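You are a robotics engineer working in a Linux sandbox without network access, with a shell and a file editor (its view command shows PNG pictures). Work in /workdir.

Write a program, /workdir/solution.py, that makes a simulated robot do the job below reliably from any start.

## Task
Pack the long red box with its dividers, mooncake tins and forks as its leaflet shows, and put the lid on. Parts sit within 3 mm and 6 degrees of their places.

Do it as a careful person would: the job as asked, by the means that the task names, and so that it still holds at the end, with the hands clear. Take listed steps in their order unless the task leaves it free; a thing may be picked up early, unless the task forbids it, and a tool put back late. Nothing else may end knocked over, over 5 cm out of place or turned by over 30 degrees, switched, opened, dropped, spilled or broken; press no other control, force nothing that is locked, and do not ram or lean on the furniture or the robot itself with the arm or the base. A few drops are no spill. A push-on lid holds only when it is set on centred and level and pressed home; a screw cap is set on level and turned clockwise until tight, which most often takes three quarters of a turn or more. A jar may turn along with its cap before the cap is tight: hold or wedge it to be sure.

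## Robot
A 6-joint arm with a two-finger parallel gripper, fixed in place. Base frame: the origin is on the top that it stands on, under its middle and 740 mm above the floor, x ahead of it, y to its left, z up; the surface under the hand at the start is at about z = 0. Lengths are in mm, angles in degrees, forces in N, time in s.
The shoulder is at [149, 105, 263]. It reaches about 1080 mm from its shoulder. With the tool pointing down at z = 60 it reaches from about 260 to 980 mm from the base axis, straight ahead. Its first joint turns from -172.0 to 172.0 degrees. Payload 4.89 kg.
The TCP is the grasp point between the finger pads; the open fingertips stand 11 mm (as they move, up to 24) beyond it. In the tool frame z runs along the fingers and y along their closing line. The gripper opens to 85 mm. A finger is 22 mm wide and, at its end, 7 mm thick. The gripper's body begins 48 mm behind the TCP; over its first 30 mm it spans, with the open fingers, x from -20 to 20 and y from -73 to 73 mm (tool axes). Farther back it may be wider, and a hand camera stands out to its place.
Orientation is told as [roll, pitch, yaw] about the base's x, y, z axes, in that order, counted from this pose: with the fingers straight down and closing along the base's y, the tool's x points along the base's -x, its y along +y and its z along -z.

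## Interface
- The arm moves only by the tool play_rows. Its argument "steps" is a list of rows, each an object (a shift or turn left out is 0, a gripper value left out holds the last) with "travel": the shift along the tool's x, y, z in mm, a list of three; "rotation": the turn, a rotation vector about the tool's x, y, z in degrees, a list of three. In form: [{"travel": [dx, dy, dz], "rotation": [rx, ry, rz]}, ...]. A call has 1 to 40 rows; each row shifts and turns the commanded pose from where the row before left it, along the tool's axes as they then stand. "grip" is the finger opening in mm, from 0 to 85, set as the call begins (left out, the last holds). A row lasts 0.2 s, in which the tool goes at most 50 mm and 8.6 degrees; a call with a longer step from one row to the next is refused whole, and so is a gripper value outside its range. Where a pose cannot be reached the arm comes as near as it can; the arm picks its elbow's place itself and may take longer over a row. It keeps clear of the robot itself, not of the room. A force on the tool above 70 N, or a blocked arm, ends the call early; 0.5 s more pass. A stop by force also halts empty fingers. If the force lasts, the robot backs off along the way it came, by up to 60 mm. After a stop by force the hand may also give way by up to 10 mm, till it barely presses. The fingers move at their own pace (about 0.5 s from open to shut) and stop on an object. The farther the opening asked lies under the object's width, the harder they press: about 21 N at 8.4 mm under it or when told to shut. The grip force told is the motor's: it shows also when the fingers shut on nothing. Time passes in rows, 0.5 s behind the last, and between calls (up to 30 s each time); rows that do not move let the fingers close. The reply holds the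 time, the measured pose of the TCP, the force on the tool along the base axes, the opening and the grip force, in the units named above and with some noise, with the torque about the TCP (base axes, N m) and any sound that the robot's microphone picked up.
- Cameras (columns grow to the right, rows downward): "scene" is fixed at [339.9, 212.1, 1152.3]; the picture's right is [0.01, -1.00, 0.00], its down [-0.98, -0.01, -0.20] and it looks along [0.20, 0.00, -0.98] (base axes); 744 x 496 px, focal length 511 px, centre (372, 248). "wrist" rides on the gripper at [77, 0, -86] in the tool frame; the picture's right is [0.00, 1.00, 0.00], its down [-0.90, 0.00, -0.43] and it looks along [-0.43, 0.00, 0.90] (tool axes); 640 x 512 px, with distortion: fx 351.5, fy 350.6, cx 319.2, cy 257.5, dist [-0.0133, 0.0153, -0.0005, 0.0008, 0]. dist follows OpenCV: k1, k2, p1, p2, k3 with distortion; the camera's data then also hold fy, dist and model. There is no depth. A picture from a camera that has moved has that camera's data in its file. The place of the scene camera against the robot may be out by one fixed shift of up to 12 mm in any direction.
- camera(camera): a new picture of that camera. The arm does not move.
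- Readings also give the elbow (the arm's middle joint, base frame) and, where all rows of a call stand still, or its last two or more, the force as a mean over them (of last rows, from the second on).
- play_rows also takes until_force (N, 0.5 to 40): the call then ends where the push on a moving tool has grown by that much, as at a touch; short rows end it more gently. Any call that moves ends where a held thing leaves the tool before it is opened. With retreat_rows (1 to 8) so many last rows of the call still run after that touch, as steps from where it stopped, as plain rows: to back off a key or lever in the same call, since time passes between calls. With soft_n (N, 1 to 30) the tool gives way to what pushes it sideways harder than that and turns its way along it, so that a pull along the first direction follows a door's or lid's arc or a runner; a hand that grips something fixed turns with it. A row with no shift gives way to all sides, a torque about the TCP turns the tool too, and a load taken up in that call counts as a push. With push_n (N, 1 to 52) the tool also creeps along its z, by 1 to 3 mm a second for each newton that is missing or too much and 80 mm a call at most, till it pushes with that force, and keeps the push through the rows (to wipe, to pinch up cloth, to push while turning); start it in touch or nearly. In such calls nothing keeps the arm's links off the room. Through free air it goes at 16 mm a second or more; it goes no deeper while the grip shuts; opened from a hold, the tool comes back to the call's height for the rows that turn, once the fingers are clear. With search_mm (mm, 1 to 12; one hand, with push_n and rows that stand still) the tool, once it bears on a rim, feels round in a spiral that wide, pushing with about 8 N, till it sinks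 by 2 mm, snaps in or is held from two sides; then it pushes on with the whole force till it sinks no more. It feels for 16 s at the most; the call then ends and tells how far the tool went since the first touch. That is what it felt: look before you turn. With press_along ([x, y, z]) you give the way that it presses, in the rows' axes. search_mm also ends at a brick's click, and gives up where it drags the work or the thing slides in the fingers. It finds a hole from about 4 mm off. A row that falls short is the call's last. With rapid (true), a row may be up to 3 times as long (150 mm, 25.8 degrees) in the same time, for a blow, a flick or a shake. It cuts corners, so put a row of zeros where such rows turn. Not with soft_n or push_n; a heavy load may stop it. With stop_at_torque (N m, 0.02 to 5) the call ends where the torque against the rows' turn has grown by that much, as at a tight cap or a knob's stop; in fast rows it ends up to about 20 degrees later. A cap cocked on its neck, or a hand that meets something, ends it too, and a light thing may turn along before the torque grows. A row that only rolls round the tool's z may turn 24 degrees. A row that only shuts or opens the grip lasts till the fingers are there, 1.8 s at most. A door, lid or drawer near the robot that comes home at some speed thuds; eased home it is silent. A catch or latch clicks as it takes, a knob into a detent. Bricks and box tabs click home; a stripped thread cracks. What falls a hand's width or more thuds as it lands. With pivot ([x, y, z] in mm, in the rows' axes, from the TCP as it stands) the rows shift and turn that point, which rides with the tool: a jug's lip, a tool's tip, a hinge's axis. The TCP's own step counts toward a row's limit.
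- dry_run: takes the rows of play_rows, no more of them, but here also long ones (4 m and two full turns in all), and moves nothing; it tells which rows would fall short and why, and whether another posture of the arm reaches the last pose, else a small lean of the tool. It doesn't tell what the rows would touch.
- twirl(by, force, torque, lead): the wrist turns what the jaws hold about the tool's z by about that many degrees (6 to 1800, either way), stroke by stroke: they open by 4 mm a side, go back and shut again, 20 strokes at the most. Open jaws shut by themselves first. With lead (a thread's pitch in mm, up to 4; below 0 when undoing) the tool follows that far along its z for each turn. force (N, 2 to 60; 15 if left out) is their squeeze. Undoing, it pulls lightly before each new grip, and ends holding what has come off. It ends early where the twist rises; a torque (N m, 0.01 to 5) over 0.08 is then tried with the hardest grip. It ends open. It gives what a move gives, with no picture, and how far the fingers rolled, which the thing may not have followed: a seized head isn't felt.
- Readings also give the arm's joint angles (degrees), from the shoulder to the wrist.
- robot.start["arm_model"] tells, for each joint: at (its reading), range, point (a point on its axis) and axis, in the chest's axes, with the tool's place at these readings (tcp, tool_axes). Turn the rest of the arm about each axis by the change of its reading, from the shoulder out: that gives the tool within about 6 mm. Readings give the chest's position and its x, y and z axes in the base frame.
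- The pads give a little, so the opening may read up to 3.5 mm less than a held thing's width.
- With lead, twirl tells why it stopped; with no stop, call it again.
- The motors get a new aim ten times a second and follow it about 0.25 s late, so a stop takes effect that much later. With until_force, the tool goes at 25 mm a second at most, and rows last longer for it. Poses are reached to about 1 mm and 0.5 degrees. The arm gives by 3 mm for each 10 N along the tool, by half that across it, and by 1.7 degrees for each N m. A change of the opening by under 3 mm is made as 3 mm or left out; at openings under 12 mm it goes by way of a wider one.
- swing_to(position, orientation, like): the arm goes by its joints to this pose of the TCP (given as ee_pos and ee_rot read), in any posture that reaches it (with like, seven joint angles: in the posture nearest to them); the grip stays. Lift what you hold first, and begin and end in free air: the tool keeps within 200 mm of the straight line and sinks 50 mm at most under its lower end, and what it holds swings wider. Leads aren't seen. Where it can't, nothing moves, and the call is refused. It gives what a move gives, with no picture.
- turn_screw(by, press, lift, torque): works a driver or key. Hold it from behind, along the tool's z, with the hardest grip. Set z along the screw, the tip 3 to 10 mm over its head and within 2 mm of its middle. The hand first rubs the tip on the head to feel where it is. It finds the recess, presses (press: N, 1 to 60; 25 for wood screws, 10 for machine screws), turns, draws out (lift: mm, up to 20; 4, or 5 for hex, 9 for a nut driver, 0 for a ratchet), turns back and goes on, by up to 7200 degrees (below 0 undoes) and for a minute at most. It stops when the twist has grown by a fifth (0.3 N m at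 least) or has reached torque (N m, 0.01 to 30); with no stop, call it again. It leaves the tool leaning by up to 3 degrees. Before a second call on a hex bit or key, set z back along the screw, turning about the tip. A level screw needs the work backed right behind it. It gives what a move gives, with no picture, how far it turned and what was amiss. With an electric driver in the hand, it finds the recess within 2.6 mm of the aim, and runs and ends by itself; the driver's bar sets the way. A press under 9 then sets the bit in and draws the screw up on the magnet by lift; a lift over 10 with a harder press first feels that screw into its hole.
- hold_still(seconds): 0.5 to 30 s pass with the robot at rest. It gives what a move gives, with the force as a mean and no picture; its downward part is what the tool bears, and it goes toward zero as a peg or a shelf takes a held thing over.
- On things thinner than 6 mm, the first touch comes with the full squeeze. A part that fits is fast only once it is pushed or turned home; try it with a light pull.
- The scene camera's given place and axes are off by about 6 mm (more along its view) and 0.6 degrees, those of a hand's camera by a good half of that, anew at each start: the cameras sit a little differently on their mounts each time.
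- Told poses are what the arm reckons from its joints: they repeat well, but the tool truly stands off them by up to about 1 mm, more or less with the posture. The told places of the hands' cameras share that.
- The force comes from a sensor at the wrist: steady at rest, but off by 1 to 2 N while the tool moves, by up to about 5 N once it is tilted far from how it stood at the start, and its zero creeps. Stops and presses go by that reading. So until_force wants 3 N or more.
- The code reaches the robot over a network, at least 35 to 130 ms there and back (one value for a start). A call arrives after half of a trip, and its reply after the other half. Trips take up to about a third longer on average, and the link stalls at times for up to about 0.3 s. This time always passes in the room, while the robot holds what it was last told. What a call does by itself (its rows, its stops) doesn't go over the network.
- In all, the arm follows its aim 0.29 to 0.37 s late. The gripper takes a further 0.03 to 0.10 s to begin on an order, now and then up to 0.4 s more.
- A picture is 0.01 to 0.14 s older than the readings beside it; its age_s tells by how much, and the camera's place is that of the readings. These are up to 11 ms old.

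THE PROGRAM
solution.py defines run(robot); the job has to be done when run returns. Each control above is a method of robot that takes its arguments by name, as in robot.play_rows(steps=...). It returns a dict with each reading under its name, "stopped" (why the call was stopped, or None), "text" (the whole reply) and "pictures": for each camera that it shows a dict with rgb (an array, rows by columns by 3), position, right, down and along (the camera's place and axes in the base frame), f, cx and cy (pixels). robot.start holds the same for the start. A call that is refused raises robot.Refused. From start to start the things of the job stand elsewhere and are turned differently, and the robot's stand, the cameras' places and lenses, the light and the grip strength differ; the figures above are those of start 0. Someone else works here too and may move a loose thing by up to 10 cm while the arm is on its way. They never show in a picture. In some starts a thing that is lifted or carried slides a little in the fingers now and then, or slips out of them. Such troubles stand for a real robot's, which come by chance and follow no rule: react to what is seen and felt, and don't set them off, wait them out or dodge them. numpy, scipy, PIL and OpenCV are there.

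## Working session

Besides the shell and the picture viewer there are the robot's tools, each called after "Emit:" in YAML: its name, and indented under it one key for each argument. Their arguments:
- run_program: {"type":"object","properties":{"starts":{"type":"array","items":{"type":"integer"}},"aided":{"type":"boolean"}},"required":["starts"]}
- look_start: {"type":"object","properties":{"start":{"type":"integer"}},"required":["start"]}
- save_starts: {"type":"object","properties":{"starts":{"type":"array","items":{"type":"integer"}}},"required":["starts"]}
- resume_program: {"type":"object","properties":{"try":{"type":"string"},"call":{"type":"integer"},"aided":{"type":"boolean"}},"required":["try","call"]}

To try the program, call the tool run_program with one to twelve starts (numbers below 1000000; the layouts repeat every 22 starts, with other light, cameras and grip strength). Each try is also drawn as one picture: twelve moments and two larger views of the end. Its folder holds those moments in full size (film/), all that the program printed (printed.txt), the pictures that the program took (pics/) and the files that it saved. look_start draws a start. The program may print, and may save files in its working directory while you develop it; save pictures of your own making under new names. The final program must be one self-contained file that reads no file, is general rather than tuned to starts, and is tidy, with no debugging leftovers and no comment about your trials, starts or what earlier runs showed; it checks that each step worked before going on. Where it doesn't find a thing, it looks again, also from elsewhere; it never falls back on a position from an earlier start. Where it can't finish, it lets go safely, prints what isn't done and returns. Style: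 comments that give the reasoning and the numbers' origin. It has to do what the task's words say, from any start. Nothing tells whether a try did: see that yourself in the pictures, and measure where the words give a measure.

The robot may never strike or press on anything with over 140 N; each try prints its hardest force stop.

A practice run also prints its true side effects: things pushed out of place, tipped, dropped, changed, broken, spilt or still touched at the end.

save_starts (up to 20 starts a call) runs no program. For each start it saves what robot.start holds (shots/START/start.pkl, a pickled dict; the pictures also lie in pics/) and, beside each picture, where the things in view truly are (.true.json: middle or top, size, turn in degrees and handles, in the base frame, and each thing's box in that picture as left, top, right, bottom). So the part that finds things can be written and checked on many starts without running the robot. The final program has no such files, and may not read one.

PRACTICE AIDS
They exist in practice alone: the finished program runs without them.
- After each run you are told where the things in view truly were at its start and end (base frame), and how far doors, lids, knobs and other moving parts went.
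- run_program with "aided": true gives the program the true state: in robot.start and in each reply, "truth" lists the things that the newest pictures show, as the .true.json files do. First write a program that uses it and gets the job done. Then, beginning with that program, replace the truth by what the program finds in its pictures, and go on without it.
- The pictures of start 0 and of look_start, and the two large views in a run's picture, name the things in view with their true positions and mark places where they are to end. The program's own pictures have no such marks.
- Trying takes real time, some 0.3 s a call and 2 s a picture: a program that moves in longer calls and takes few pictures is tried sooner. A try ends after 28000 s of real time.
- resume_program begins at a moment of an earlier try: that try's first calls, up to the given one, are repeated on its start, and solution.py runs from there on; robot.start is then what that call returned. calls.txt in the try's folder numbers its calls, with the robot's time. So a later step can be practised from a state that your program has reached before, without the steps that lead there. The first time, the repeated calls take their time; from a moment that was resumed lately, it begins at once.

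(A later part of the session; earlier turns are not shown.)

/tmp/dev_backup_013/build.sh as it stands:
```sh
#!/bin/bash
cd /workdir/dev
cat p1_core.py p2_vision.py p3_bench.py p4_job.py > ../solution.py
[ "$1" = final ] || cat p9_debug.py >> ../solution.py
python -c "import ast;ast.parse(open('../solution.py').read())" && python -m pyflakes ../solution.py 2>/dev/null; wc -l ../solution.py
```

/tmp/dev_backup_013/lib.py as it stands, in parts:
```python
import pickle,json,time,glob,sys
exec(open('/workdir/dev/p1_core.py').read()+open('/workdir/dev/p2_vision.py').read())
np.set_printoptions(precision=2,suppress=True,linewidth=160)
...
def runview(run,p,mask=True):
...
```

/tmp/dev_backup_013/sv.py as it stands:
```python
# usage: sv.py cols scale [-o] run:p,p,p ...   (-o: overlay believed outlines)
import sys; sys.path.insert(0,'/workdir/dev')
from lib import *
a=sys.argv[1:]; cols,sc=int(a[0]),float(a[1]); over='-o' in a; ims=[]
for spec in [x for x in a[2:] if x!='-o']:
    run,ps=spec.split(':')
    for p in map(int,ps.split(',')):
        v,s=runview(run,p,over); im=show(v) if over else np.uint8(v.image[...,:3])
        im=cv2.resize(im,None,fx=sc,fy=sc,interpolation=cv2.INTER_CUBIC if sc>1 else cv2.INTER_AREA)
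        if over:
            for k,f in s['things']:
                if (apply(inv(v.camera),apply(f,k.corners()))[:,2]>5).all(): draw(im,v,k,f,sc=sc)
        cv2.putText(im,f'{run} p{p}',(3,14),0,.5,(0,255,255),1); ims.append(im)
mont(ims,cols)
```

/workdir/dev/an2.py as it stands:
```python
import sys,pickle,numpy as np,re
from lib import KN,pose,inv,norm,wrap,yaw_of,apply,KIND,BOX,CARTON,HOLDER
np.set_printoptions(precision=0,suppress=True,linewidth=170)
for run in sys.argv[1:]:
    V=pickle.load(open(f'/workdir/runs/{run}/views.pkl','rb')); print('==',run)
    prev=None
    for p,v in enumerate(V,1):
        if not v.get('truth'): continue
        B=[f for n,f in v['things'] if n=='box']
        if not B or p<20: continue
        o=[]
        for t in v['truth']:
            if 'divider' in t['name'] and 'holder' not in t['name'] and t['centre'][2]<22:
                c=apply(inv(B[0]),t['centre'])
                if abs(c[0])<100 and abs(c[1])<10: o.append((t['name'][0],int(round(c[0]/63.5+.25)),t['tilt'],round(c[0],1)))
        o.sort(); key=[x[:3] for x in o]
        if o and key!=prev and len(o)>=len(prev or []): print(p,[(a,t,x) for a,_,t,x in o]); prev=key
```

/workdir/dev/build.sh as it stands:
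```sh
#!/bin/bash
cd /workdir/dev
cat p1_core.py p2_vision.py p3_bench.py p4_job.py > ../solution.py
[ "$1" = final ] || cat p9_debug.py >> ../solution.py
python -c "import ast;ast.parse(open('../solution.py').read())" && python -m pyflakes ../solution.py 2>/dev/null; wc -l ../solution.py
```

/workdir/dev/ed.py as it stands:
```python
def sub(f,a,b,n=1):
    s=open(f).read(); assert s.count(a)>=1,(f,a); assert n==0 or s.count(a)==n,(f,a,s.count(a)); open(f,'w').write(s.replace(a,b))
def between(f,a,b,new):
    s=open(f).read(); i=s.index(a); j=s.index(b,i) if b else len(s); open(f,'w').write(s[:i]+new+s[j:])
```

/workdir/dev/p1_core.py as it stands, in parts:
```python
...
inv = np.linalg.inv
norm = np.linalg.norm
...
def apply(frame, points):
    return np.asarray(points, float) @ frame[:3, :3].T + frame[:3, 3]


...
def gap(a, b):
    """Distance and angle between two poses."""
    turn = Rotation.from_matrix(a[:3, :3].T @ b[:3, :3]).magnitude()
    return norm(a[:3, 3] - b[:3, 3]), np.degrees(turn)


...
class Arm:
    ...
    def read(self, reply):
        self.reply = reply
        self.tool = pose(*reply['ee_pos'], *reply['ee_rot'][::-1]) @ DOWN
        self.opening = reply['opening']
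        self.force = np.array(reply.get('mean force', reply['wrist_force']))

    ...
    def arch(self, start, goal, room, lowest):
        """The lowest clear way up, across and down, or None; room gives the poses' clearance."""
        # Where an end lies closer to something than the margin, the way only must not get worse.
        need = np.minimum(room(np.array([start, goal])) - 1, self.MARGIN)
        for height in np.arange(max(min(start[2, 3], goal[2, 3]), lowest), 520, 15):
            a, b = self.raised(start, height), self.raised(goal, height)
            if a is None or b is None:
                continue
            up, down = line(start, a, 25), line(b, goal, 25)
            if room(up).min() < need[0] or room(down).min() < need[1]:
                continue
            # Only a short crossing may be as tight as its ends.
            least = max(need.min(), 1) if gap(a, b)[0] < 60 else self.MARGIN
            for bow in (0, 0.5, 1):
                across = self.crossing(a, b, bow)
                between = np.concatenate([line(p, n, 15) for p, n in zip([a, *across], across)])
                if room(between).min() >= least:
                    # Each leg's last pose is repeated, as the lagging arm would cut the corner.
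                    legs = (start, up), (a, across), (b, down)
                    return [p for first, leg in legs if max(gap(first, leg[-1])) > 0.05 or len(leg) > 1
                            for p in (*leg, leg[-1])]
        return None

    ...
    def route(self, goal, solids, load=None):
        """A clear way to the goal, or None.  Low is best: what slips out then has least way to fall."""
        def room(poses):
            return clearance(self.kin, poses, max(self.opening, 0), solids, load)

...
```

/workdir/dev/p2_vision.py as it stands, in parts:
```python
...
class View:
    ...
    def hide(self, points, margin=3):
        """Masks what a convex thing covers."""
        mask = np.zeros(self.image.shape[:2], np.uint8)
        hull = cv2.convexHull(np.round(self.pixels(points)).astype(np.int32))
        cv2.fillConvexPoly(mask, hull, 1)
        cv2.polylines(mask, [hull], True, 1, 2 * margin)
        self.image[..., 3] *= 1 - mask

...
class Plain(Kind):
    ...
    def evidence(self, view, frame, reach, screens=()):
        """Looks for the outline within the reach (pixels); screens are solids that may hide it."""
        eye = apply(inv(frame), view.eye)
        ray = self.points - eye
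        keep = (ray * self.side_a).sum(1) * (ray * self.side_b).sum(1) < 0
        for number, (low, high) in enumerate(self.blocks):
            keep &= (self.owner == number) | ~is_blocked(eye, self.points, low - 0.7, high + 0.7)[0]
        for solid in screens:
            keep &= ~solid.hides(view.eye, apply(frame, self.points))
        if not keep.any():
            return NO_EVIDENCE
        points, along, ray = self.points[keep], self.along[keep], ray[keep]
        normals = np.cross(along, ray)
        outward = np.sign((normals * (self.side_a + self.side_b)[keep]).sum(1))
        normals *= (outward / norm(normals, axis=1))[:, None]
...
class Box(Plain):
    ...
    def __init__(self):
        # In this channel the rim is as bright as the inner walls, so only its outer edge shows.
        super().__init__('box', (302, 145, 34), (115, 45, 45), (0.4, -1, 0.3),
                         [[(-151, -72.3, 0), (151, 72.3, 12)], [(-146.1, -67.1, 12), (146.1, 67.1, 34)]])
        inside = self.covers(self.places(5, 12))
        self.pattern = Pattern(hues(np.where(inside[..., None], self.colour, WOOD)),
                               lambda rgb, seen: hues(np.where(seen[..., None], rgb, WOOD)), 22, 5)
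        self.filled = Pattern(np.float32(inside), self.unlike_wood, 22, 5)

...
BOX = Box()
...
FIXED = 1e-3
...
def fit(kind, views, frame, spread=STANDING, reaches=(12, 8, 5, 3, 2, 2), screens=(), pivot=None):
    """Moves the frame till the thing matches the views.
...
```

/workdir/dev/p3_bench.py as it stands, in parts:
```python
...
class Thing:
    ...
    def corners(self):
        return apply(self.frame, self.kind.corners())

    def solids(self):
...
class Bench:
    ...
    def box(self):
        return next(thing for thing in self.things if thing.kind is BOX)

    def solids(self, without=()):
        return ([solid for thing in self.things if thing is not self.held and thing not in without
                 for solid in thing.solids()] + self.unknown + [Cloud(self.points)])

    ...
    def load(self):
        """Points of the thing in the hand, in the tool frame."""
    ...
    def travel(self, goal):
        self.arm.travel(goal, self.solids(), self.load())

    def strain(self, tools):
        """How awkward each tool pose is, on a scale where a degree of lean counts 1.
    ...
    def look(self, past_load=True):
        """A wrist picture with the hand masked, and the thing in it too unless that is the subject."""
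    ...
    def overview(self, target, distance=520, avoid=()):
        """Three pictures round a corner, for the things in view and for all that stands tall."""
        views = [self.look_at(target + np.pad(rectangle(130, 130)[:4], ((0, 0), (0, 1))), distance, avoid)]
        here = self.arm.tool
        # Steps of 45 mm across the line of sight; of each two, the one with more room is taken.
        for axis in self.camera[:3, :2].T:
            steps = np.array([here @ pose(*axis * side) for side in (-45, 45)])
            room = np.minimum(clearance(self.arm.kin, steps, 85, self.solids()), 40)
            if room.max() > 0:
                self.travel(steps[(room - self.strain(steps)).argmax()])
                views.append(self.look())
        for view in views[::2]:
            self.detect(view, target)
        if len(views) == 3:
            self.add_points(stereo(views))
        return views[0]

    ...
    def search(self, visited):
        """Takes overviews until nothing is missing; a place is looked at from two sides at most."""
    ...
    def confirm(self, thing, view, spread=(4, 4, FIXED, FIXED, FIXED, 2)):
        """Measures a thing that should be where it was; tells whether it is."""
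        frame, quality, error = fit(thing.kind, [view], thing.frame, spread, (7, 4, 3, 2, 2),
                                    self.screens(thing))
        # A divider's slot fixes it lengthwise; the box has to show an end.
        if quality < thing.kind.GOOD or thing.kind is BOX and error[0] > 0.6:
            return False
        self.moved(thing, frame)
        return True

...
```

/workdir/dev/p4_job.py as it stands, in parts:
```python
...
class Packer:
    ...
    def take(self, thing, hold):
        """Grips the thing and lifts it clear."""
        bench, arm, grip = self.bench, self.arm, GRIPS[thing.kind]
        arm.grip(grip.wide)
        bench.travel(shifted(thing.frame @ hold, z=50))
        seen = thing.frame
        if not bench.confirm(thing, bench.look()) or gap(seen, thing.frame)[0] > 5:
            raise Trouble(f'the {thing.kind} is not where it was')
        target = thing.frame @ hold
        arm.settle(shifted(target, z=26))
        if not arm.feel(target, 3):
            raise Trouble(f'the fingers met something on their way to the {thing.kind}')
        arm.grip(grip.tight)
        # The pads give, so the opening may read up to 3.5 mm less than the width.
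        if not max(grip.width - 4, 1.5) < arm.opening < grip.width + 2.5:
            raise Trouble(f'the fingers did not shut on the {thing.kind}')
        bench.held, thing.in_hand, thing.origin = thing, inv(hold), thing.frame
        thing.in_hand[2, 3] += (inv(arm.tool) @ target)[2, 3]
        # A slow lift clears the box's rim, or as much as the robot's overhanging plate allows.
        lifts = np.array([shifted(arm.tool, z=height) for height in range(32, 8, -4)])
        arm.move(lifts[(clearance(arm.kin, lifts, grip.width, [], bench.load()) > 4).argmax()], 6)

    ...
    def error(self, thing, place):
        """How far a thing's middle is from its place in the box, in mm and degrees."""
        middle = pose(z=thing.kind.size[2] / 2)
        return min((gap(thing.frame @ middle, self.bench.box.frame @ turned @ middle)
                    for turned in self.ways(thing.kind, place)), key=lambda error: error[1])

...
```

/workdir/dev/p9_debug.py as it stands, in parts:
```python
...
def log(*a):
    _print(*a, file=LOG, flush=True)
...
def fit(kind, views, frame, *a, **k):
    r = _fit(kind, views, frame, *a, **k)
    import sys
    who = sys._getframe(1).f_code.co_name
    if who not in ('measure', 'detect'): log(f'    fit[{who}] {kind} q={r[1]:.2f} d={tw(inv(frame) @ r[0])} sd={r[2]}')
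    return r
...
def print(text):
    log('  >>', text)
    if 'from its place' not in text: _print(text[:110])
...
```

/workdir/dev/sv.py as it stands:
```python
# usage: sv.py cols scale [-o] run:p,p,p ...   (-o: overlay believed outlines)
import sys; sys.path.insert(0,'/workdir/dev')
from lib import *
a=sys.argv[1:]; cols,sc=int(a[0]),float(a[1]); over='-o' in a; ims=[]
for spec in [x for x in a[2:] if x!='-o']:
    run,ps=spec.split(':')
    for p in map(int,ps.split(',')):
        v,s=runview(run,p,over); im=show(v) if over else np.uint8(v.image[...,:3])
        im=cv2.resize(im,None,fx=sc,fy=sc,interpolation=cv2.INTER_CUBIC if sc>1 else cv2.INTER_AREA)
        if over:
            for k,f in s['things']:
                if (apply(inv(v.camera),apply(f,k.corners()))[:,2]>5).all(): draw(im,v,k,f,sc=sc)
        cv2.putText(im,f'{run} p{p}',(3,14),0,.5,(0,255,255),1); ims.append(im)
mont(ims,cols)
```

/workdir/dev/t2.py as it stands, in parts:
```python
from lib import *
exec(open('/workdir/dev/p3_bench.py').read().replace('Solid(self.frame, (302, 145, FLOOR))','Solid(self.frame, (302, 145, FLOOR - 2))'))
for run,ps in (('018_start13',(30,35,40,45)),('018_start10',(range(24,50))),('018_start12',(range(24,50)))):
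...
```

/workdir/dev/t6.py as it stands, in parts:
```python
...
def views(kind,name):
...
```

```bash
cd /workdir/dev && ./build.sh
python ksim.py 0 5 19 | cut -c1-200
```

```text
1860 ../solution.py
5 ok 51s pts 15817 rows 1468 ['gold tin lean 30 off 0', 'green tin lean 40 off 0']
19 ok 46s pts 13369 rows 1520 ['short divider lean 20 off 17', 'gold tin lean 20 off 0', 'fork carton lean 21 off 12', 'regrip fork carton']
```

Emit:
run_program:
  starts: [5,14]
  aided: true

```text
start 5: the program ran to its end; ended at 773 s after 417 calls; force stops 0; side effects: none; picture: runs/019_start5/film.png
truly, at the start (base frame, mm): long red box middle [150.0, -442.0, 17.0], turned -47.0 degrees; long gold divider middle [255.0, -659.0, 18.0], turned 3.0 degrees; short gold divider middle [182.0, -698.0, 18.0], turned 3.0 degrees; short gold divider middle [331.0, -690.0, 18.0], turned 3.0 degrees; short gold divider middle [333.0, -725.0, 18.0], turned 3.0 degrees; fork carton middle [184.0, -738.0, 28.0], turned -87.0 degrees; red mooncake tin middle [445.0, -169.0, 21.0], turned 79.0 degrees; red mooncake tin middle [368.0, -75.0, 21.0], turned 26.0 degrees; gold mooncake tin middle [243.0, -65.0, 21.0], turned 174.0 degrees; gold mooncake tin middle [359.0, -173.0, 21.0], turned -9.0 degrees; green mooncake tin middle [207.0, 80.0, 21.0], turned -180.0 degrees; green mooncake tin middle [251.0, -195.0, 21.0], turned -63.0 degrees; blue mooncake tin middle [444.0, 108.0, 21.0], turned 123.0 degrees; blue mooncake tin middle [533.0, -97.0, 21.0], turned 110.0 degrees; long red lid middle [431.0, -397.0, 32.0], turned 102.0 degrees; divider holder middle [257.0, -701.0, 7.0], turned -87.0 degrees
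truly, at the end (base frame, mm): long red box middle [142.0, -432.0, 17.0], turned -47.0 degrees; long gold divider middle [131.0, -420.0, 19.0], turned -47.0 degrees; short gold divider middle [87.0, -373.0, 19.0], turned -130.0 degrees; short gold divider middle [131.0, -420.0, 19.0], turned 43.0 degrees; short gold divider middle [175.0, -467.0, 19.0], turned 44.0 degrees; fork carton middle [184.0, -737.0, 28.0], turned -87.0 degrees; red mooncake tin middle [220.0, -469.0, 27.0], turned -47.0 degrees; red mooncake tin middle [39.0, -373.0, 27.0], turned -47.0 degrees; gold mooncake tin middle [84.0, -420.0, 27.0], turned -45.0 degrees; gold mooncake tin middle [178.0, -421.0, 27.0], turned -47.0 degrees; green mooncake tin middle [207.0, 80.0, 21.0], turned -180.0 degrees; green mooncake tin middle [247.0, -346.0, 26.0], turned -177.0 degrees; blue mooncake tin middle [174.0, -512.0, 27.0], turned -47.0 degrees; blue mooncake tin middle [86.0, -322.0, 27.0], turned -44.0 degrees; long red lid middle [431.0, -397.0, 32.0], turned 102.0 degrees; divider holder middle [257.0, -700.0, 7.0], turned -87.0 degrees
Trying again: the green tin caught on something
Trying again: the green tin caught on something
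Trying again: the green tin does not show in the hand
Trying again: the green tin does not show in the hand
Trying again: the green tin does not show in the hand
Trying again: the green tin does not show in the hand
Trying again: the green tin does not show in the hand
Trying again: the green tin does not show in the hand
Not done: the green tin could not be put in its place. Still to pack: green tin, green tin, fork carton, lid.

start 14: the program ran to its end; ended at 84 s after 36 calls; force stops 0; side effects: none; picture: runs/019_start14/film.png
truly, at the start (base frame, mm): long red box middle [450.0, 269.0, 17.0], turned -174.0 degrees; long gold divider middle [373.0, -30.0, 18.0], turned -50.0 degrees; short gold divider middle [298.0, 6.0, 18.0], turned -50.0 degrees; short gold divider middle [394.0, -110.0, 18.0], turned -50.0 degrees; short gold divider middle [367.0, -132.0, 18.0], turned -50.0 degrees; fork carton middle [267.0, -20.0, 28.0], turned -140.0 degrees; red mooncake tin middle [779.0, 242.0, 21.0], turned 105.0 degrees; red mooncake tin middle [992.0, 284.0, 21.0], turned 28.0 degrees; gold mooncake tin middle [567.0, 476.0, 21.0], turned 93.0 degrees; gold mooncake tin middle [873.0, 377.0, 21.0], turned -43.0 degrees; green mooncake tin middle [928.0, 92.0, 21.0], turned 164.0 degrees; green mooncake tin middle [931.0, 223.0, 21.0], turned 72.0 degrees; blue mooncake tin middle [681.0, 412.0, 21.0], turned 78.0 degrees; blue mooncake tin middle [720.0, 318.0, 21.0], turned 84.0 degrees; long red lid middle [614.0, 49.0, 32.0], turned -142.0 degrees; lantern post middle [347.0, -233.0, 53.0], turned -135.0 degrees
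truly, at the end (base frame, mm): long red box middle [450.0, 269.0, 17.0], turned -174.0 degrees; long gold divider middle [373.0, -30.0, 18.0], turned -50.0 degrees; short gold divider middle [298.0, 6.0, 18.0], turned -50.0 degrees; short gold divider middle [394.0, -110.0, 18.0], turned -50.0 degrees; short gold divider middle [367.0, -132.0, 18.0], turned -50.0 degrees; fork carton middle [267.0, -20.0, 28.0], turned -140.0 degrees; red mooncake tin middle [779.0, 242.0, 21.0], turned 105.0 degrees; red mooncake tin middle [992.0, 284.0, 21.0], turned 28.0 degrees; gold mooncake tin middle [567.0, 476.0, 21.0], turned 93.0 degrees; gold mooncake tin middle [873.0, 377.0, 21.0], turned -43.0 degrees; green mooncake tin middle [928.0, 92.0, 21.0], turned 164.0 degrees; green mooncake tin middle [931.0, 223.0, 21.0], turned 72.0 degrees; blue mooncake tin middle [681.0, 412.0, 21.0], turned 78.0 degrees; blue mooncake tin middle [720.0, 318.0, 21.0], turned 84.0 degrees; long red lid middle [614.0, 49.0, 32.0], turned -142.0 degrees
Not done: there is no clear way for the arm. Still to pack: long divider, short divider, short divider, short
```

```bash
cd /workdir/dev && grep -v "camera wrist\|fit\[confirm\] box q=\(1\|0.9\)" ../runs/019_start5/log.txt | sed -n '14,200p' | grep -v "^pack\|^locate\|fit\[confirm\] .* tin" | cut -c1-150 | head -85; python an2.py 019_start5 | sed 's/np.float64//g'; tail -12 ../runs/019_start14/log.txt | cut -c1-170
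```

```text
    fit[confirm] long divider q=1.00 d=[ 0.2 -0.4  0.   0.  -0.  -0. ] sd=[0.1 0.  0.  0.  0.  0. ]
put #52 t=102.5 cpu=35 open 2.9 grip 17.8
    fit[<genexpr>] long divider q=0.91 d=[-0.5  0.6  0.  -0.   0.   0.3] sd=[0. 0. 0. 0. 0. 0.]
  #65 play_rows t=125.1 pos=[108.0, -395.1, 41.7] open=2.9 F=[-0.7, 0.5, 1.1] stopped=stopped in row 16: FORCE heard=None []
  #66 play_rows t=126.4 pos=[107.8, -395.1, 41.7] open=2.9 F=[-0.5, -0.1, 0.6] stopped=stopped in row 3: FORCE heard=None []
    fit[confirm] long divider q=0.98 d=[ 0.   0.7  0.   0.   0.  -0. ] sd=[4. 0. 0. 0. 0. 0.]
    fit[is_placed] long divider q=0.98 d=[-0.  -0.8  0.   0.6  0.   0.1] sd=[0.5 0.  0.  0.1 0.  0. ]
  >> long divider: 0.3 mm and 0.6 degrees from its place
    fit[confirm] short divider q=1.00 d=[-0.8 -1.6 -0.  -0.  -0.   0.1] sd=[0.1 0.  0.  0.  0.  0.1]
take #73 t=137.8 cpu=37 short divider at [ 182.7 -697.7    5. ] yaw 3.0 hold [-17.    0.   35.4] yaw 180 lean 0
    fit[confirm] short divider q=1.00 d=[-0.6  0.6 -0.  -0.  -0.   0. ] sd=[0.1 0.  0.  0.  0.  0. ]
put #83 t=158.0 cpu=38 open 2.9 grip 18.0
    fit[<genexpr>] short divider q=1.00 d=[-0.7 -0.3  0.   0.  -0.   0.2] sd=[0.  0.1 0.  0.  0.  0.1]
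  #96 play_rows t=186.3 pos=[109.4, -371.9, 41.2] open=2.9 F=[-0.1, -0.4, 1.3] stopped=stopped in row 15: FORCE heard=None []
  #97 play_rows t=187.5 pos=[109.4, -372.1, 41.0] open=2.9 F=[-0.5, -0.4, 0.2] stopped=stopped in row 3: FORCE heard=None []
    fit[confirm] short divider q=1.00 d=[ 0.  -0.3  0.   0.   0.   0.1] sd=[4.  0.  0.  0.  0.  0.1]
    fit[is_placed] short divider q=1.00 d=[ 0.   0.3  0.   0.7 -0.  -0.1] sd=[0.5 0.  0.  0.1 0.  0. ]
  >> short divider: 0.2 mm and 0.7 degrees from its place
    fit[confirm] short divider q=1.00 d=[-0.6 -0.1 -0.   0.   0.   0.1] sd=[0.1 0.  0.  0.  0.  0.1]
take #104 t=198.7 cpu=42 short divider at [ 332.8 -688.7    5. ] yaw 2.9 hold [17.   0.  35.4] yaw 0 lean 0
    fit[confirm] short divider q=1.00 d=[ 0.3 -0.4 -0.   0.   0.  -0. ] sd=[0.1 0.  0.  0.  0.  0. ]
put #114 t=220.5 cpu=42 open 2.9 grip 18.6
    fit[<genexpr>] short divider q=1.00 d=[ 0.1  0.3  0.  -0.   0.   0.2] sd=[0.  0.1 0.  0.  0.  0.1]
  #127 play_rows t=244.7 pos=[154.1, -419.9, 41.0] open=2.9 F=[0.0, -0.2, 0.9] stopped=stopped in row 15: FORCE heard=None []
  #128 play_rows t=245.9 pos=[153.9, -419.9, 41.0] open=2.9 F=[0.2, -0.4, 0.7] stopped=stopped in row 3: FORCE heard=None []
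    fit[confirm] short divider q=1.00 d=[ 0.  -1.   0.   0.   0.   0.2] sd=[4.  0.  0.  0.  0.  0.1]
    fit[is_placed] short divider q=1.00 d=[-0.  -0.1 -0.  -0.9  0.  -0.1] sd=[0.5 0.  0.  0.1 0.  0.1]
  >> short divider: 0.9 mm and 0.9 degrees from its place
    fit[confirm] short divider q=1.00 d=[-0.5 -0.  -0.   0.   0.   0.1] sd=[0.1 0.  0.  0.  0.  0.1]
take #135 t=257.1 cpu=47 short divider at [ 334.6 -723.6    5. ] yaw 3.0 hold [17.   0.  35.4] yaw 0 lean 0
    fit[confirm] short divider q=1.00 d=[-0.1 -0.2  0.  -0.  -0.  -0. ] sd=[0.1 0.  0.  0.  0.  0. ]
put #145 t=279.1 cpu=47 open 2.9 grip 18.0
    fit[<genexpr>] short divider q=1.00 d=[ 0.6  0.3  0.  -0.  -0.   0.1] sd=[0.  0.1 0.  0.  0.  0.1]
  #158 play_rows t=303.0 pos=[196.4, -466.8, 41.0] open=2.9 F=[0.0, -0.1, 1.4] stopped=stopped in row 14: FORCE heard=None []
  #159 play_rows t=304.2 pos=[196.4, -467.0, 41.0] open=2.9 F=[0.0, 0.5, 0.8] stopped=stopped in row 3: FORCE heard=None []
    fit[confirm] short divider q=1.00 d=[-0.   0.3  0.  -0.   0.   0. ] sd=[4.  0.  0.  0.  0.  0.1]
    fit[is_placed] short divider q=1.00 d=[ 0.   0.1  0.  -0.5 -0.   0.3] sd=[0.5 0.  0.  0.1 0.  0. ]
  >> short divider: 0.5 mm and 0.6 degrees from its place
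    fit[is_placed] short divider q=1.00 d=[-0.  -0.   0.  -0.8  0.  -0.1] sd=[0.5 0.  0.  0.2 0.  0.1]
  >> short divider: 0.9 mm and 0.8 degrees from its place
    fit[is_placed] short divider q=1.00 d=[ 0.   0.3  0.   0.1 -0.  -0.1] sd=[0.5 0.  0.  0.2 0.  0.1]
  >> short divider: 0.1 mm and 0.1 degrees from its place
    fit[is_placed] long divider q=0.99 d=[ 0.  -0.4  0.  -0.1 -0.   0.1] sd=[0.5 0.  0.  0.1 0.  0. ]
  >> long divider: 0.3 mm and 0.1 degrees from its place
take #166 t=315.4 cpu=53 gold tin at [ 360.6 -171.8   -0. ] yaw -8.9 hold [-0.  -0.  51.4] yaw 75 lean 0
put #176 t=335.9 cpu=53 open 51.2 grip 20.9
    fit[<genexpr>] gold tin q=0.96 d=[-0.6 -0.3 -0.1 -0.4 -0.  -0.2] sd=[0. 0. 0. 0. 0. 0.]
    fit[<genexpr>] gold tin q=0.96 d=[-0.6 -0.3  4.9 -0.4 -0.  -0.2] sd=[0. 0. 0. 0. 0. 0.]
    fit[<genexpr>] gold tin q=0.28 d=[ -3.9 -12.1   7.  -15.5   4.4  -3.9] sd=[0.  0.1 0.1 0.1 0.1 0.1]
  #184 play_rows t=351.2 pos=[186.7, -433.5, 57.6] open=51.2 F=[0.0, 0.4, 0.9] stopped=stopped in row 19: FORCE heard=None []
    fit[is_placed] gold tin q=0.96 d=[ 0.2  0.  -0.6 -0.4 -0.4 -0.1] sd=[0.  0.  0.1 0.1 0.1 0. ]
  >> gold tin: 1.1 mm and 0.5 degrees from its place
take #191 t=361.9 cpu=54 gold tin at [244.5 -63.9  -0. ] yaw 174.3 hold [-4.   9.7 54.1] yaw 112 lean 30
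put #201 t=380.3 cpu=55 open 51.2 grip 20.6
    fit[<genexpr>] gold tin q=0.91 d=[-0.4  1.5 -1.  -0.3 -0.7 -0.7] sd=[0.  0.  0.  0.2 0.2 0. ]
    fit[<genexpr>] gold tin q=0.91 d=[-0.5  1.5  4.  -0.2 -0.7 -0.7] sd=[0.  0.  0.  0.2 0.2 0. ]
    fit[<genexpr>] gold tin q=0.91 d=[-0.5  1.5  9.  -0.2 -0.7 -0.7] sd=[0.  0.  0.  0.2 0.2 0. ]
    fit[is_placed] gold tin q=0.96 d=[-0.4 -0.3 -0.6 -0.4 -0.2 -0. ] sd=[0.  0.  0.1 0.1 0.1 0. ]
  >> gold tin: 1.1 mm and 1.7 degrees from its place
take #216 t=410.6 cpu=61 red tin at [ 445.5 -167.8   -0. ] yaw 78.8 hold [-0.  -0.  51.4] yaw 45 lean 0
put #226 t=431.3 cpu=61 open 50.7 grip 20.1
    fit[<genexpr>] red tin q=0.97 d=[-0.9  0.1 -0.3 -0.2  0.5  0. ] sd=[0. 0. 0. 0. 0. 0.]
    fit[<genexpr>] red tin q=0.97 d=[-0.9  0.1  4.7 -0.2  0.5  0. ] sd=[0. 0. 0. 0. 0. 0.]
    fit[<genexpr>] red tin q=0.29 d=[-10.   -7.8   7.7 -10.3  12.2  -2.1] sd=[0.1 0.1 0.1 0.1 0.1 0.1]
    fit[is_placed] red tin q=0.96 d=[-0.1 -0.6 -0.3 -0.5  0.1 -0. ] sd=[0.  0.  0.1 0.1 0.1 0. ]
  >> red tin: 1.5 mm and 0.6 degrees from its place
take #241 t=459.9 cpu=64 red tin at [369.  -73.2  -0. ] yaw 26.4 hold [ 4.   1.7 53.2] yaw 22 lean 12
put #251 t=477.5 cpu=64 open 51.2 grip 21.2
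    fit[<genexpr>] red tin q=0.97 d=[-0.4  0.3 -0.4 -0.3  0.  -0.2] sd=[0.  0.  0.  0.1 0.1 0. ]
    fit[<genexpr>] red tin q=0.97 d=[-0.4  0.4  4.6 -0.3  0.  -0.2] sd=[0.  0.  0.  0.1 0.1 0. ]
    fit[<genexpr>] red tin q=0.97 d=[-0.4  0.4  9.6 -0.3  0.  -0.2] sd=[0.  0.  0.  0.1 0.1 0. ]
    fit[is_placed] red tin q=0.98 d=[ 0.4 -0.3 -1.   0.1 -0.3  0. ] sd=[0.  0.1 0.1 0.1 0.1 0.1]
  >> red tin: 1.9 mm and 0.4 degrees from its place
take #268 t=514.0 cpu=68 blue tin at [534.4 -96.5  -0. ] yaw 109.8 hold [ 2.2 -0.  52.4] yaw 180 lean 6
put #278 t=532.1 cpu=69 open 51.2 grip 20.9
    fit[<genexpr>] blue tin q=0.87 d=[-1.3  0.5 -0.4  0.1 -0.3  0. ] sd=[0. 0. 0. 0. 0. 0.]
    fit[<genexpr>] blue tin q=0.41 d=[ 0.3 -3.7  2.5 -5.1 -3.6  0.4] sd=[0.1 0.  0.1 0.1 0.1 0.1]
    fit[<genexpr>] blue tin q=0.02 d=[-28.3   8.8 -15.   12.3  22.1 -12.9] sd=[0.1 0.1 0.2 0.2 0.2 0.1]
    fit[confirm] box q=0.20 d=[-0.   0.  -0.   0.  -0.  -0.2] sd=[4.  0.3 0.  0.  0.  0.3]
    fit[is_placed] blue tin q=0.94 d=[ 0.6  0.9 -0.6  0.6 -0.1  0. ] sd=[0.  0.  0.1 0.1 0.1 0. ]
  >> blue tin: 1.7 mm and 0.6 degrees from its place
take #296 t=574.0 cpu=74 blue tin at [444.6 108.9  -0. ] yaw 123.1 hold [-0.   0.  51.4] yaw -60 lean 0
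put #306 t=596.0 cpu=74 open 51.2 grip 20.3
    fit[<genexpr>] blue tin q=0.94 d=[-0.2  0.3 -0.8 -0.1 -0.3 -0.1] sd=[0. 0. 0. 0. 0. 0.]
    fit[<genexpr>] blue tin q=0.94 d=[-0.2  0.3  4.2 -0.1 -0.3 -0.1] sd=[0. 0. 0. 0. 0. 0.]
== 019_start5
26 [('l', 0, (-16.2))]
31 [('l', 0, (-16.2)), ('s', 0, (-81.3))]
36 [('l', 0, (-15.7)), ('s', 0, (-81.6)), ('s', 0, (-15.7))]
41 [('l', 0, (-16.1)), ('s', 0, (-81.3)), ('s', 1, (-16.1)), ('s', 0, (47.6))]
71 [('l', 0, (-6.7)), ('s', 0, (-71.1)), ('s', 4, (-6.0)), ('s', 0, (57.7))]
72 [('l', 0, (-9.1)), ('s', 4, (-73.5)), ('s', 4, (-9.1)), ('s', 0, (55.2))]
  #24 camera wrist p13
  #26 camera wrist p14
overview #26 t=65.7 cpu=41 [269.8 -18.9   0. ] missing []
  #28 camera wrist p15
  #30 camera wrist p16
  #32 camera wrist p17
overview #32 t=75.3 cpu=43 [862.8 -36.3 150. ] missing []
  #34 camera wrist p18
  TROUBLE in overview: there is no clear way for the arm
recover #34 t=81.2 cpu=44 open 85.2 at [813.7 -10.8 526.7]
  >> Not done: there is no clear way for the arm. Still to pack: long divider, short divider, short divider, short divider, gold tin, gold tin, red tin, red tin, blue tin
end cpu=44
```

```bash
cd /workdir/dev && awk '/^take #3[12]/{f=1} f' ../runs/019_start5/log.txt | grep -v "^pack\|^locate" | cut -c1-150 | head -32; python an.py 019_start5 | head -12; python sv.py 3 0.66 019_start5:69,70,71,72,73 019_start14:18
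```

```text
take #321 t=625.1 cpu=77 green tin at [ 252.5 -194.8   -0. ] yaw -62.7 hold [ 2.2  0.  52.4] yaw 0 lean 6
  #324 camera wrist p69
    fit[confirm] green tin q=0.95 d=[-0.1  0.2 -0.   0.   0.   0. ] sd=[0. 0. 0. 0. 0. 0.]
put #331 t=643.1 cpu=77 open 51.2 grip 21.3
  #333 camera wrist p70
    fit[<genexpr>] green tin q=0.96 d=[ 0.6  0.6 -0.4 -0.   0.   0.1] sd=[0.  0.  0.  0.1 0.1 0. ]
    fit[<genexpr>] green tin q=0.96 d=[ 0.6  0.6  4.6 -0.   0.   0.1] sd=[0.  0.  0.  0.1 0.1 0. ]
    fit[<genexpr>] green tin q=0.23 d=[-17.7  -4.7  11.8  -7.7  24.5  -3.7] sd=[0.1 0.  0.  0.1 0.1 0.1]
    fit[confirm] box q=0.57 d=[-10.3   0.8  -0.    0.    0.    0. ] sd=[0.3 0.1 0.  0.  0.  0.1]
  MOVED box [-10.3   0.8  -0.    0.    0.    0. ]
  #339 play_rows t=655.8 pos=[136.0, -379.6, 83.3] open=51.2 F=[0.9, -0.3, -0.5] stopped=stopped in row 8: FORCE heard=None []
  #340 play_rows t=657.1 pos=[135.6, -379.2, 82.3] open=51.2 F=[1.1, -0.1, -0.6] stopped=stopped in row 4: FORCE heard=None []
  TROUBLE in put: the green tin caught on something
  >> Trying again: the green tin caught on something
recover #341 t=659.3 cpu=78 open 51.2 at [ 136.3 -379.1  122. ]
put #342 t=660.7 cpu=78 open 51.2 grip 21.1
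  #344 camera wrist p71
    fit[<genexpr>] green tin q=0.96 d=[-4.7 -0.1  0.3  0.   8.  -0.1] sd=[0. 0. 0. 0. 0. 0.]
    fit[<genexpr>] green tin q=0.96 d=[-4.8 -0.1  5.3  0.   8.  -0.1] sd=[0. 0. 0. 0. 0. 0.]
    fit[<genexpr>] green tin q=0.37 d=[-14.    1.8   9.7   2.6  19.8   1.6] sd=[0.1 0.  0.1 0.1 0.1 0.1]
    fit[confirm] box q=0.80 d=[-11.1  -0.4  -0.    0.   -0.    0. ] sd=[0.2 0.  0.  0.  0.  0. ]
  MOVED box [-11.1  -0.4  -0.    0.   -0.    0. ]
  #350 play_rows t=672.9 pos=[126.6, -367.1, 73.7] open=51.2 F=[1.1, -0.6, -0.9] stopped=stopped in row 11: FORCE heard=None []
  #351 play_rows t=674.1 pos=[126.4, -367.2, 73.6] open=51.2 F=[1.3, -0.8, -0.4] stopped=stopped in row 3: FORCE heard=None []
  TROUBLE in put: the green tin caught on something
  >> Trying again: the green tin caught on something
recover #352 t=676.5 cpu=78 open 51.2 at [ 126.6 -368.2  121.7]
put #353 t=677.8 cpu=78 open 51.2 grip 21.5
  #355 camera wrist p72
    fit[<genexpr>] green tin q=0.03 d=[-1.8  1.2 -1.2 -0.9  1.6  5.1] sd=[0.1 0.  0.1 0.1 0.1 0.1]
    fit[<genexpr>] green tin q=0.11 d=[ 9.7  0.2 -7.5 -1.1 -5.4  0.6] sd=[0.1 0.  0.1 0.1 0.2 0.1]
    fit[<genexpr>] green tin q=0.13 d=[ 37.2 -10.3  -3.9 -16.1 -38.6  -6.1] sd=[0.  0.1 0.1 0.3 0.3 0.1]
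== 019_start5
 p 71 t 662.1 free box off [10. -2. -0.] tilt 0
 p 71 t 662.1 free long divider off [ 9. -2.  0.] tilt 0
 p 71 t 662.1 free short divider off [ 1. 10.  0.] tilt 0
 p 71 t 662.1 free short divider off [-1. -9.  0.] tilt 4
 p 71 t 662.1 free short divider off [-1. -9. -0.] tilt 0
 p 71 t 662.1 free red tin off [ 9. -2.  0.] tilt 0
 p 71 t 662.1 free red tin off [10. -0.  0.] tilt 0
 p 71 t 662.1 free gold tin off [ 9. -2.  0.] tilt 0
 p 71 t 662.1 free gold tin off [ 9. -1.  0.] tilt 0
 p 71 t 662.1 held green tin off [-3. -1.  1.] tilt 8
 p 71 t 662.1 free blue tin off [10. -1.  0.] tilt 0
```

View /tmp/m.png

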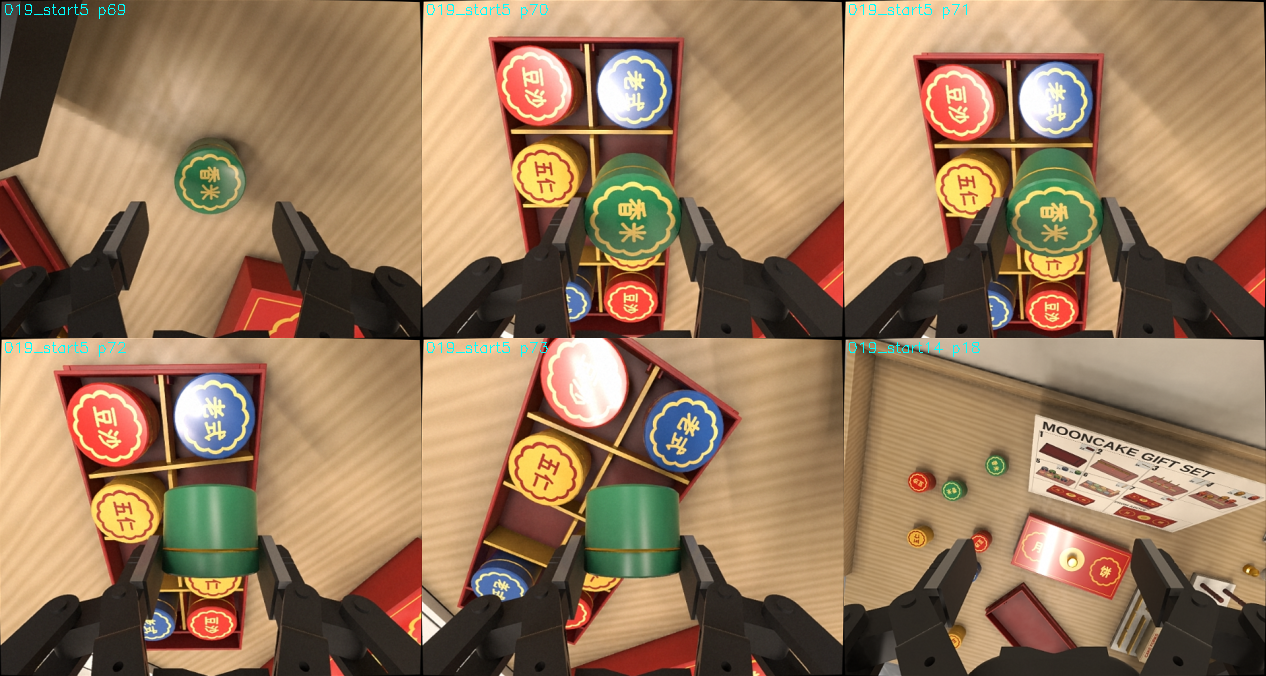

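```bash
cd /workdir/dev && python - <<'E'
from ed import *
sub('p2_vision.py',"self.points, low - 0.7, high + 0.7)[0]","self.points, low, high)[0]")
sub('p2_vision.py',"[(-146.1, -67.1, 12), (146.1, 67.1, 34)]","[(-146.1, -67.1, 1), (146.1, 67.1, 34)]")
sub('p1_core.py',"""        for height in np.arange(max(min(start[2, 3], goal[2, 3]), lowest), 520, 15):
""","""        lowest = max(min(start[2, 3], goal[2, 3]), lowest)
        for height in np.arange(lowest, max(520, lowest + 90), 15):
""")
sub('p3_bench.py',"""            if room.max() > 0:
                self.travel(steps[(room - self.strain(steps)).argmax()])
                views.append(self.look())
""","""            step = steps[(room - self.strain(steps)).argmax()]
            if self.arm.route(step, self.solids(), self.load()) is not None:
                self.travel(step)
                views.append(self.look())
""")
E
grep -h "fit\[confirm\] box" ../runs/01[5-9]*/log.txt | sed 's/.*q=\(0...\|1.00\).*/\1/' | cut -c1-3 | sort | uniq -c | tr '\n' ' '
cat > t3.py <<'E'
from lib import *
exec(open('/workdir/dev/p3_bench.py').read())
import re
R=[]
for run in sys.argv[1:]:
  V=pickle.load(open(f'/workdir/runs/{run}/views.pkl','rb'))
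  L=open(f'/workdir/runs/{run}/log.txt').read().split('\n'); ps=[]; p=0
  for l in L:
    m=re.search(r'camera \w+ p(\d+)',l)
    if m: p=int(m[1])
    if 'fit[confirm] box' in l and p not in ps: ps.append(p)
  for p in ps:
    v,s=runview(run,p)
    T=[Thing(k,f) for k,f in s['things']]; box=[t for t in T if t.kind is BOX][0]
    if s['held']: v.hide(T[s['held'][0]].corners())
    scr=[so for u in T if u is not box and norm(u.position-box.position)<300 for so in u.solids()]
    f,q,e=fit(BOX,[v],box.frame,(4,4,FIXED,FIXED,FIXED,2),(7,4,3,2,2),scr)
    tr=[x for x in s['truth'] or [] if x['name']=='long red box']
    d=apply(inv(f),tr[0]['centre'])[:2] if tr else np.zeros(2)
    R.append((q,e[0],*d))
    if q<.85 or e[0]>.25 or norm(d)>2.5: print(run,p,f'q {q:.2f} sd {e[0]:.2f} moved',(inv(box.frame)@f)[:2,3],'true',d,s['held'] and T[s['held'][0]].kind)
R=np.array(R); print(len(R),np.percentile(R[:,0],[1,5,25,50]),np.percentile(R[:,1],[50,90,99]))
E
python t3.py 019_start5 018_start{8,10,11,12,13} 017_start19 | cut -c1-130
```

```text
     11 0.0       1 0.2      15 0.5       1 0.6       4 0.7       9 0.8     295 0.9     132 1.0 019_start5 61 q 1.00 sd 4.00 moved [-0.   0.5] true [-0.49 -1.52] blue tin
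019_start5 71 q 0.25 sd 0.21 moved [-11.12  -0.38] true [20.7 -1.5] green tin
018_start8 26 q 0.51 sd 0.07 moved [ 5.6  -0.87] true [-1.67  1.94] None
018_start8 27 q 0.51 sd 0.08 moved [5.48 0.74] true [-1.56  0.33] None
018_start8 28 q 0.54 sd 0.07 moved [4.31 0.63] true [-0.39  0.44] None
018_start8 29 q 0.80 sd 0.09 moved [1.7  0.48] true [2.23 0.6 ] None
018_start8 66 q 0.99 sd 4.00 moved [-0.    0.28] true [-0.19  0.41] red tin
018_start8 88 q 1.00 sd 0.28 moved [-0.27 -0.23] true [0.64 0.86] None
018_start8 91 q 1.00 sd 4.00 moved [-0.    0.22] true [0.64 0.65] fork carton
018_start8 94 q 0.98 sd 4.00 moved [-0.  -0.1] true [-0.27  0.67] None
018_start8 97 q 0.98 sd 4.00 moved [-0.    0.37] true [0.1  0.53] None
018_start8 101 q 1.00 sd 0.36 moved [-0.28  0.45] true [0.07 0.56] lid
018_start8 102 q 0.00 sd 4.00 moved [0. 0.] true [1.04 0.27] None
018_start10 21 q 0.51 sd 0.07 moved [6.42 1.79] true [-2.94 -0.21] None
018_start10 22 q 0.54 sd 0.08 moved [1.21 1.62] true [ 2.26 -0.03] None
018_start10 23 q 0.94 sd 0.07 moved [2.35 6.74] true [ 1.14 -5.15] None
018_start10 72 q 0.98 sd 0.34 moved [-0.16 -0.32] true [-0.22 -0.36] blue tin
018_start10 81 q 0.90 sd 0.34 moved [ 1.08 -0.06] true [-1.11 -0.45] None
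018_start10 84 q 0.98 sd 4.00 moved [-0.   -0.02] true [-1.11 -0.43] fork carton
018_start10 89 q 0.98 sd 4.00 moved [0.   0.03] true [-0.45 -0.51] None
018_start10 91 q 0.95 sd 4.00 moved [-0.   -0.09] true [-0.61 -0.5 ] None
018_start10 94 q 1.00 sd 0.36 moved [ 0.36 -0.07] true [-0.97 -0.52] lid
018_start10 95 q 0.00 sd 4.00 moved [ 0. -0.] true [-0.97 -0.52] None
018_start11 21 q 1.00 sd 0.06 moved [0.55 0.39] true [-0.53 -4.03] None
018_start11 81 q 1.00 sd 4.00 moved [ 0.   -0.19] true [-0.34 -0.63] green tin
018_start11 83 q 1.00 sd 0.27 moved [ 0.2  -0.38] true [-0.45 -0.41] None
018_start11 89 q 0.97 sd 0.26 moved [-0.54 -0.07] true [-0.  -0.9] None
018_start11 92 q 1.00 sd 0.36 moved [ 0.57 -0.35] true [-0.57 -0.55] lid
018_start11 93 q 0.00 sd 4.00 moved [0. 0.] true [-0.57 -0.56] None
018_start12 18 q 0.52 sd 0.07 moved [1.01 0.23] true [-3.35 -0.18] None
018_start12 19 q 0.72 sd 0.08 moved [-0.88  2.78] true [-1.47 -2.74] None
018_start12 64 q 0.94 sd 0.05 moved [-0.24 -0.77] true [0.53 2.54] blue tin
018_start12 80 q 0.97 sd 4.00 moved [-0.   -0.24] true [0.98 1.83] fork carton
018_start12 88 q 1.00 sd 0.26 moved [-0.48 -0.27] true [1.04 1.74] lid
018_start12 89 q 0.00 sd 4.00 moved [0. 0.] true [1.04 1.74] None
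018_start13 18 q 0.51 sd 0.07 moved [4.41 0.23] true [-4.51 -3.09] None
018_start13 19 q 0.75 sd 0.11 moved [-3.51 -7.52] true [3.41 4.66] None
018_start13 39 q 0.83 sd 0.06 moved [ 0.2  -0.35] true [-0.03  0.11] short divider
018_start13 44 q 0.75 sd 0.06 moved [-0.82 -0.71] true [0.88 0.06] short divider
018_start13 48 q 0.84 sd 0.09 moved [ 0.01 -0.46] true [ 0.43 -0.17] gold tin
018_start13 86 q 1.00 sd 4.00 moved [0.   0.64] true [ 0.11 -0.91] None
018_start13 88 q 0.98 sd 4.00 moved [-0.    0.48] true [ 0.01 -0.82] None
018_start13 91 q 1.00 sd 0.30 moved [-0.3   0.23] true [ 0.3  -0.56] lid
018_start13 92 q 0.00 sd 4.00 moved [0. 0.] true [ 0.3  -0.56] None
017_start19 19 q 0.51 sd 0.07 moved [ 6.2  -5.38] true [-1.08  1.66] None
017_start19 20 q 0.59 sd 0.08 moved [ 4.51 -0.61] true [ 0.62 -3.11] None
017_start19 75 q 0.99 sd 4.00 moved [ 0.   -0.03] true [-0.72 -0.32] green tin
017_start19 77 q 0.99 sd 4.00 moved [-0.    0.32] true [-1.41 -0.74] None
017_start19 90 q 1.00 sd 4.00 moved [-0.   0.2] true [-1.21 -0.77] None
017_start19 94 q 1.00 sd 0.36 moved [ 0.2  -0.05] true [-1.21 -0.44] lid
017_start19 95 q 0.00 sd 4.00 moved [ 0. -0.] true [-1.21 -0.44] None
239 [0.   0.52 0.96 0.98] [0.06 0.36 4.  ]
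```

```bash
cd /workdir/dev && python - <<'E'
from ed import *
sub('p3_bench.py',"""        # A divider's slot fixes it lengthwise; the box has to show an end.
        if quality < thing.kind.GOOD or thing.kind is BOX and error[0] > 0.6:
            return False
""","""        # A divider's slot fixes it lengthwise; the box has to show an end.
        if (quality < thing.kind.GOOD or gap(thing.frame, frame)[0] > 5
                or thing.kind is BOX and error[0] > 0.6):
            return False
""")
sub('p4_job.py',"""        seen = thing.frame
        if not bench.confirm(thing, bench.look()) or gap(seen, thing.frame)[0] > 5:
""","""        if not bench.confirm(thing, bench.look()):
""")
sub('p9_debug.py',"""    if who not in ('measure', 'detect'): log(""","""    if who not in ('measure', 'detect') and not (who == '<genexpr>' and r[1] < .5): log(""")
E
./build.sh; cat > rep.sh <<'E'
#!/bin/bash
# short report of runs: troubles, moves, worst placed
for d in "$@"; do d=/workdir/runs/$(basename $d); echo "== $(basename $d) worst: $(grep -h 'from its place' $d/log.txt | sed 's/.*: \(.*\) mm and \(.*\) deg.*/\1 \2/' | awk '{if($1>a)a=$1; if($2>b)b=$2} END{print a" mm "b" deg, n="NR}')"; grep -n "TROUBLE\|MOVED\|heard=[^N]" $d/log.txt | cut -c1-120 | head -${N:-6}; done
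E
chmod +x rep.sh
```

```text
1862 ../solution.py
```

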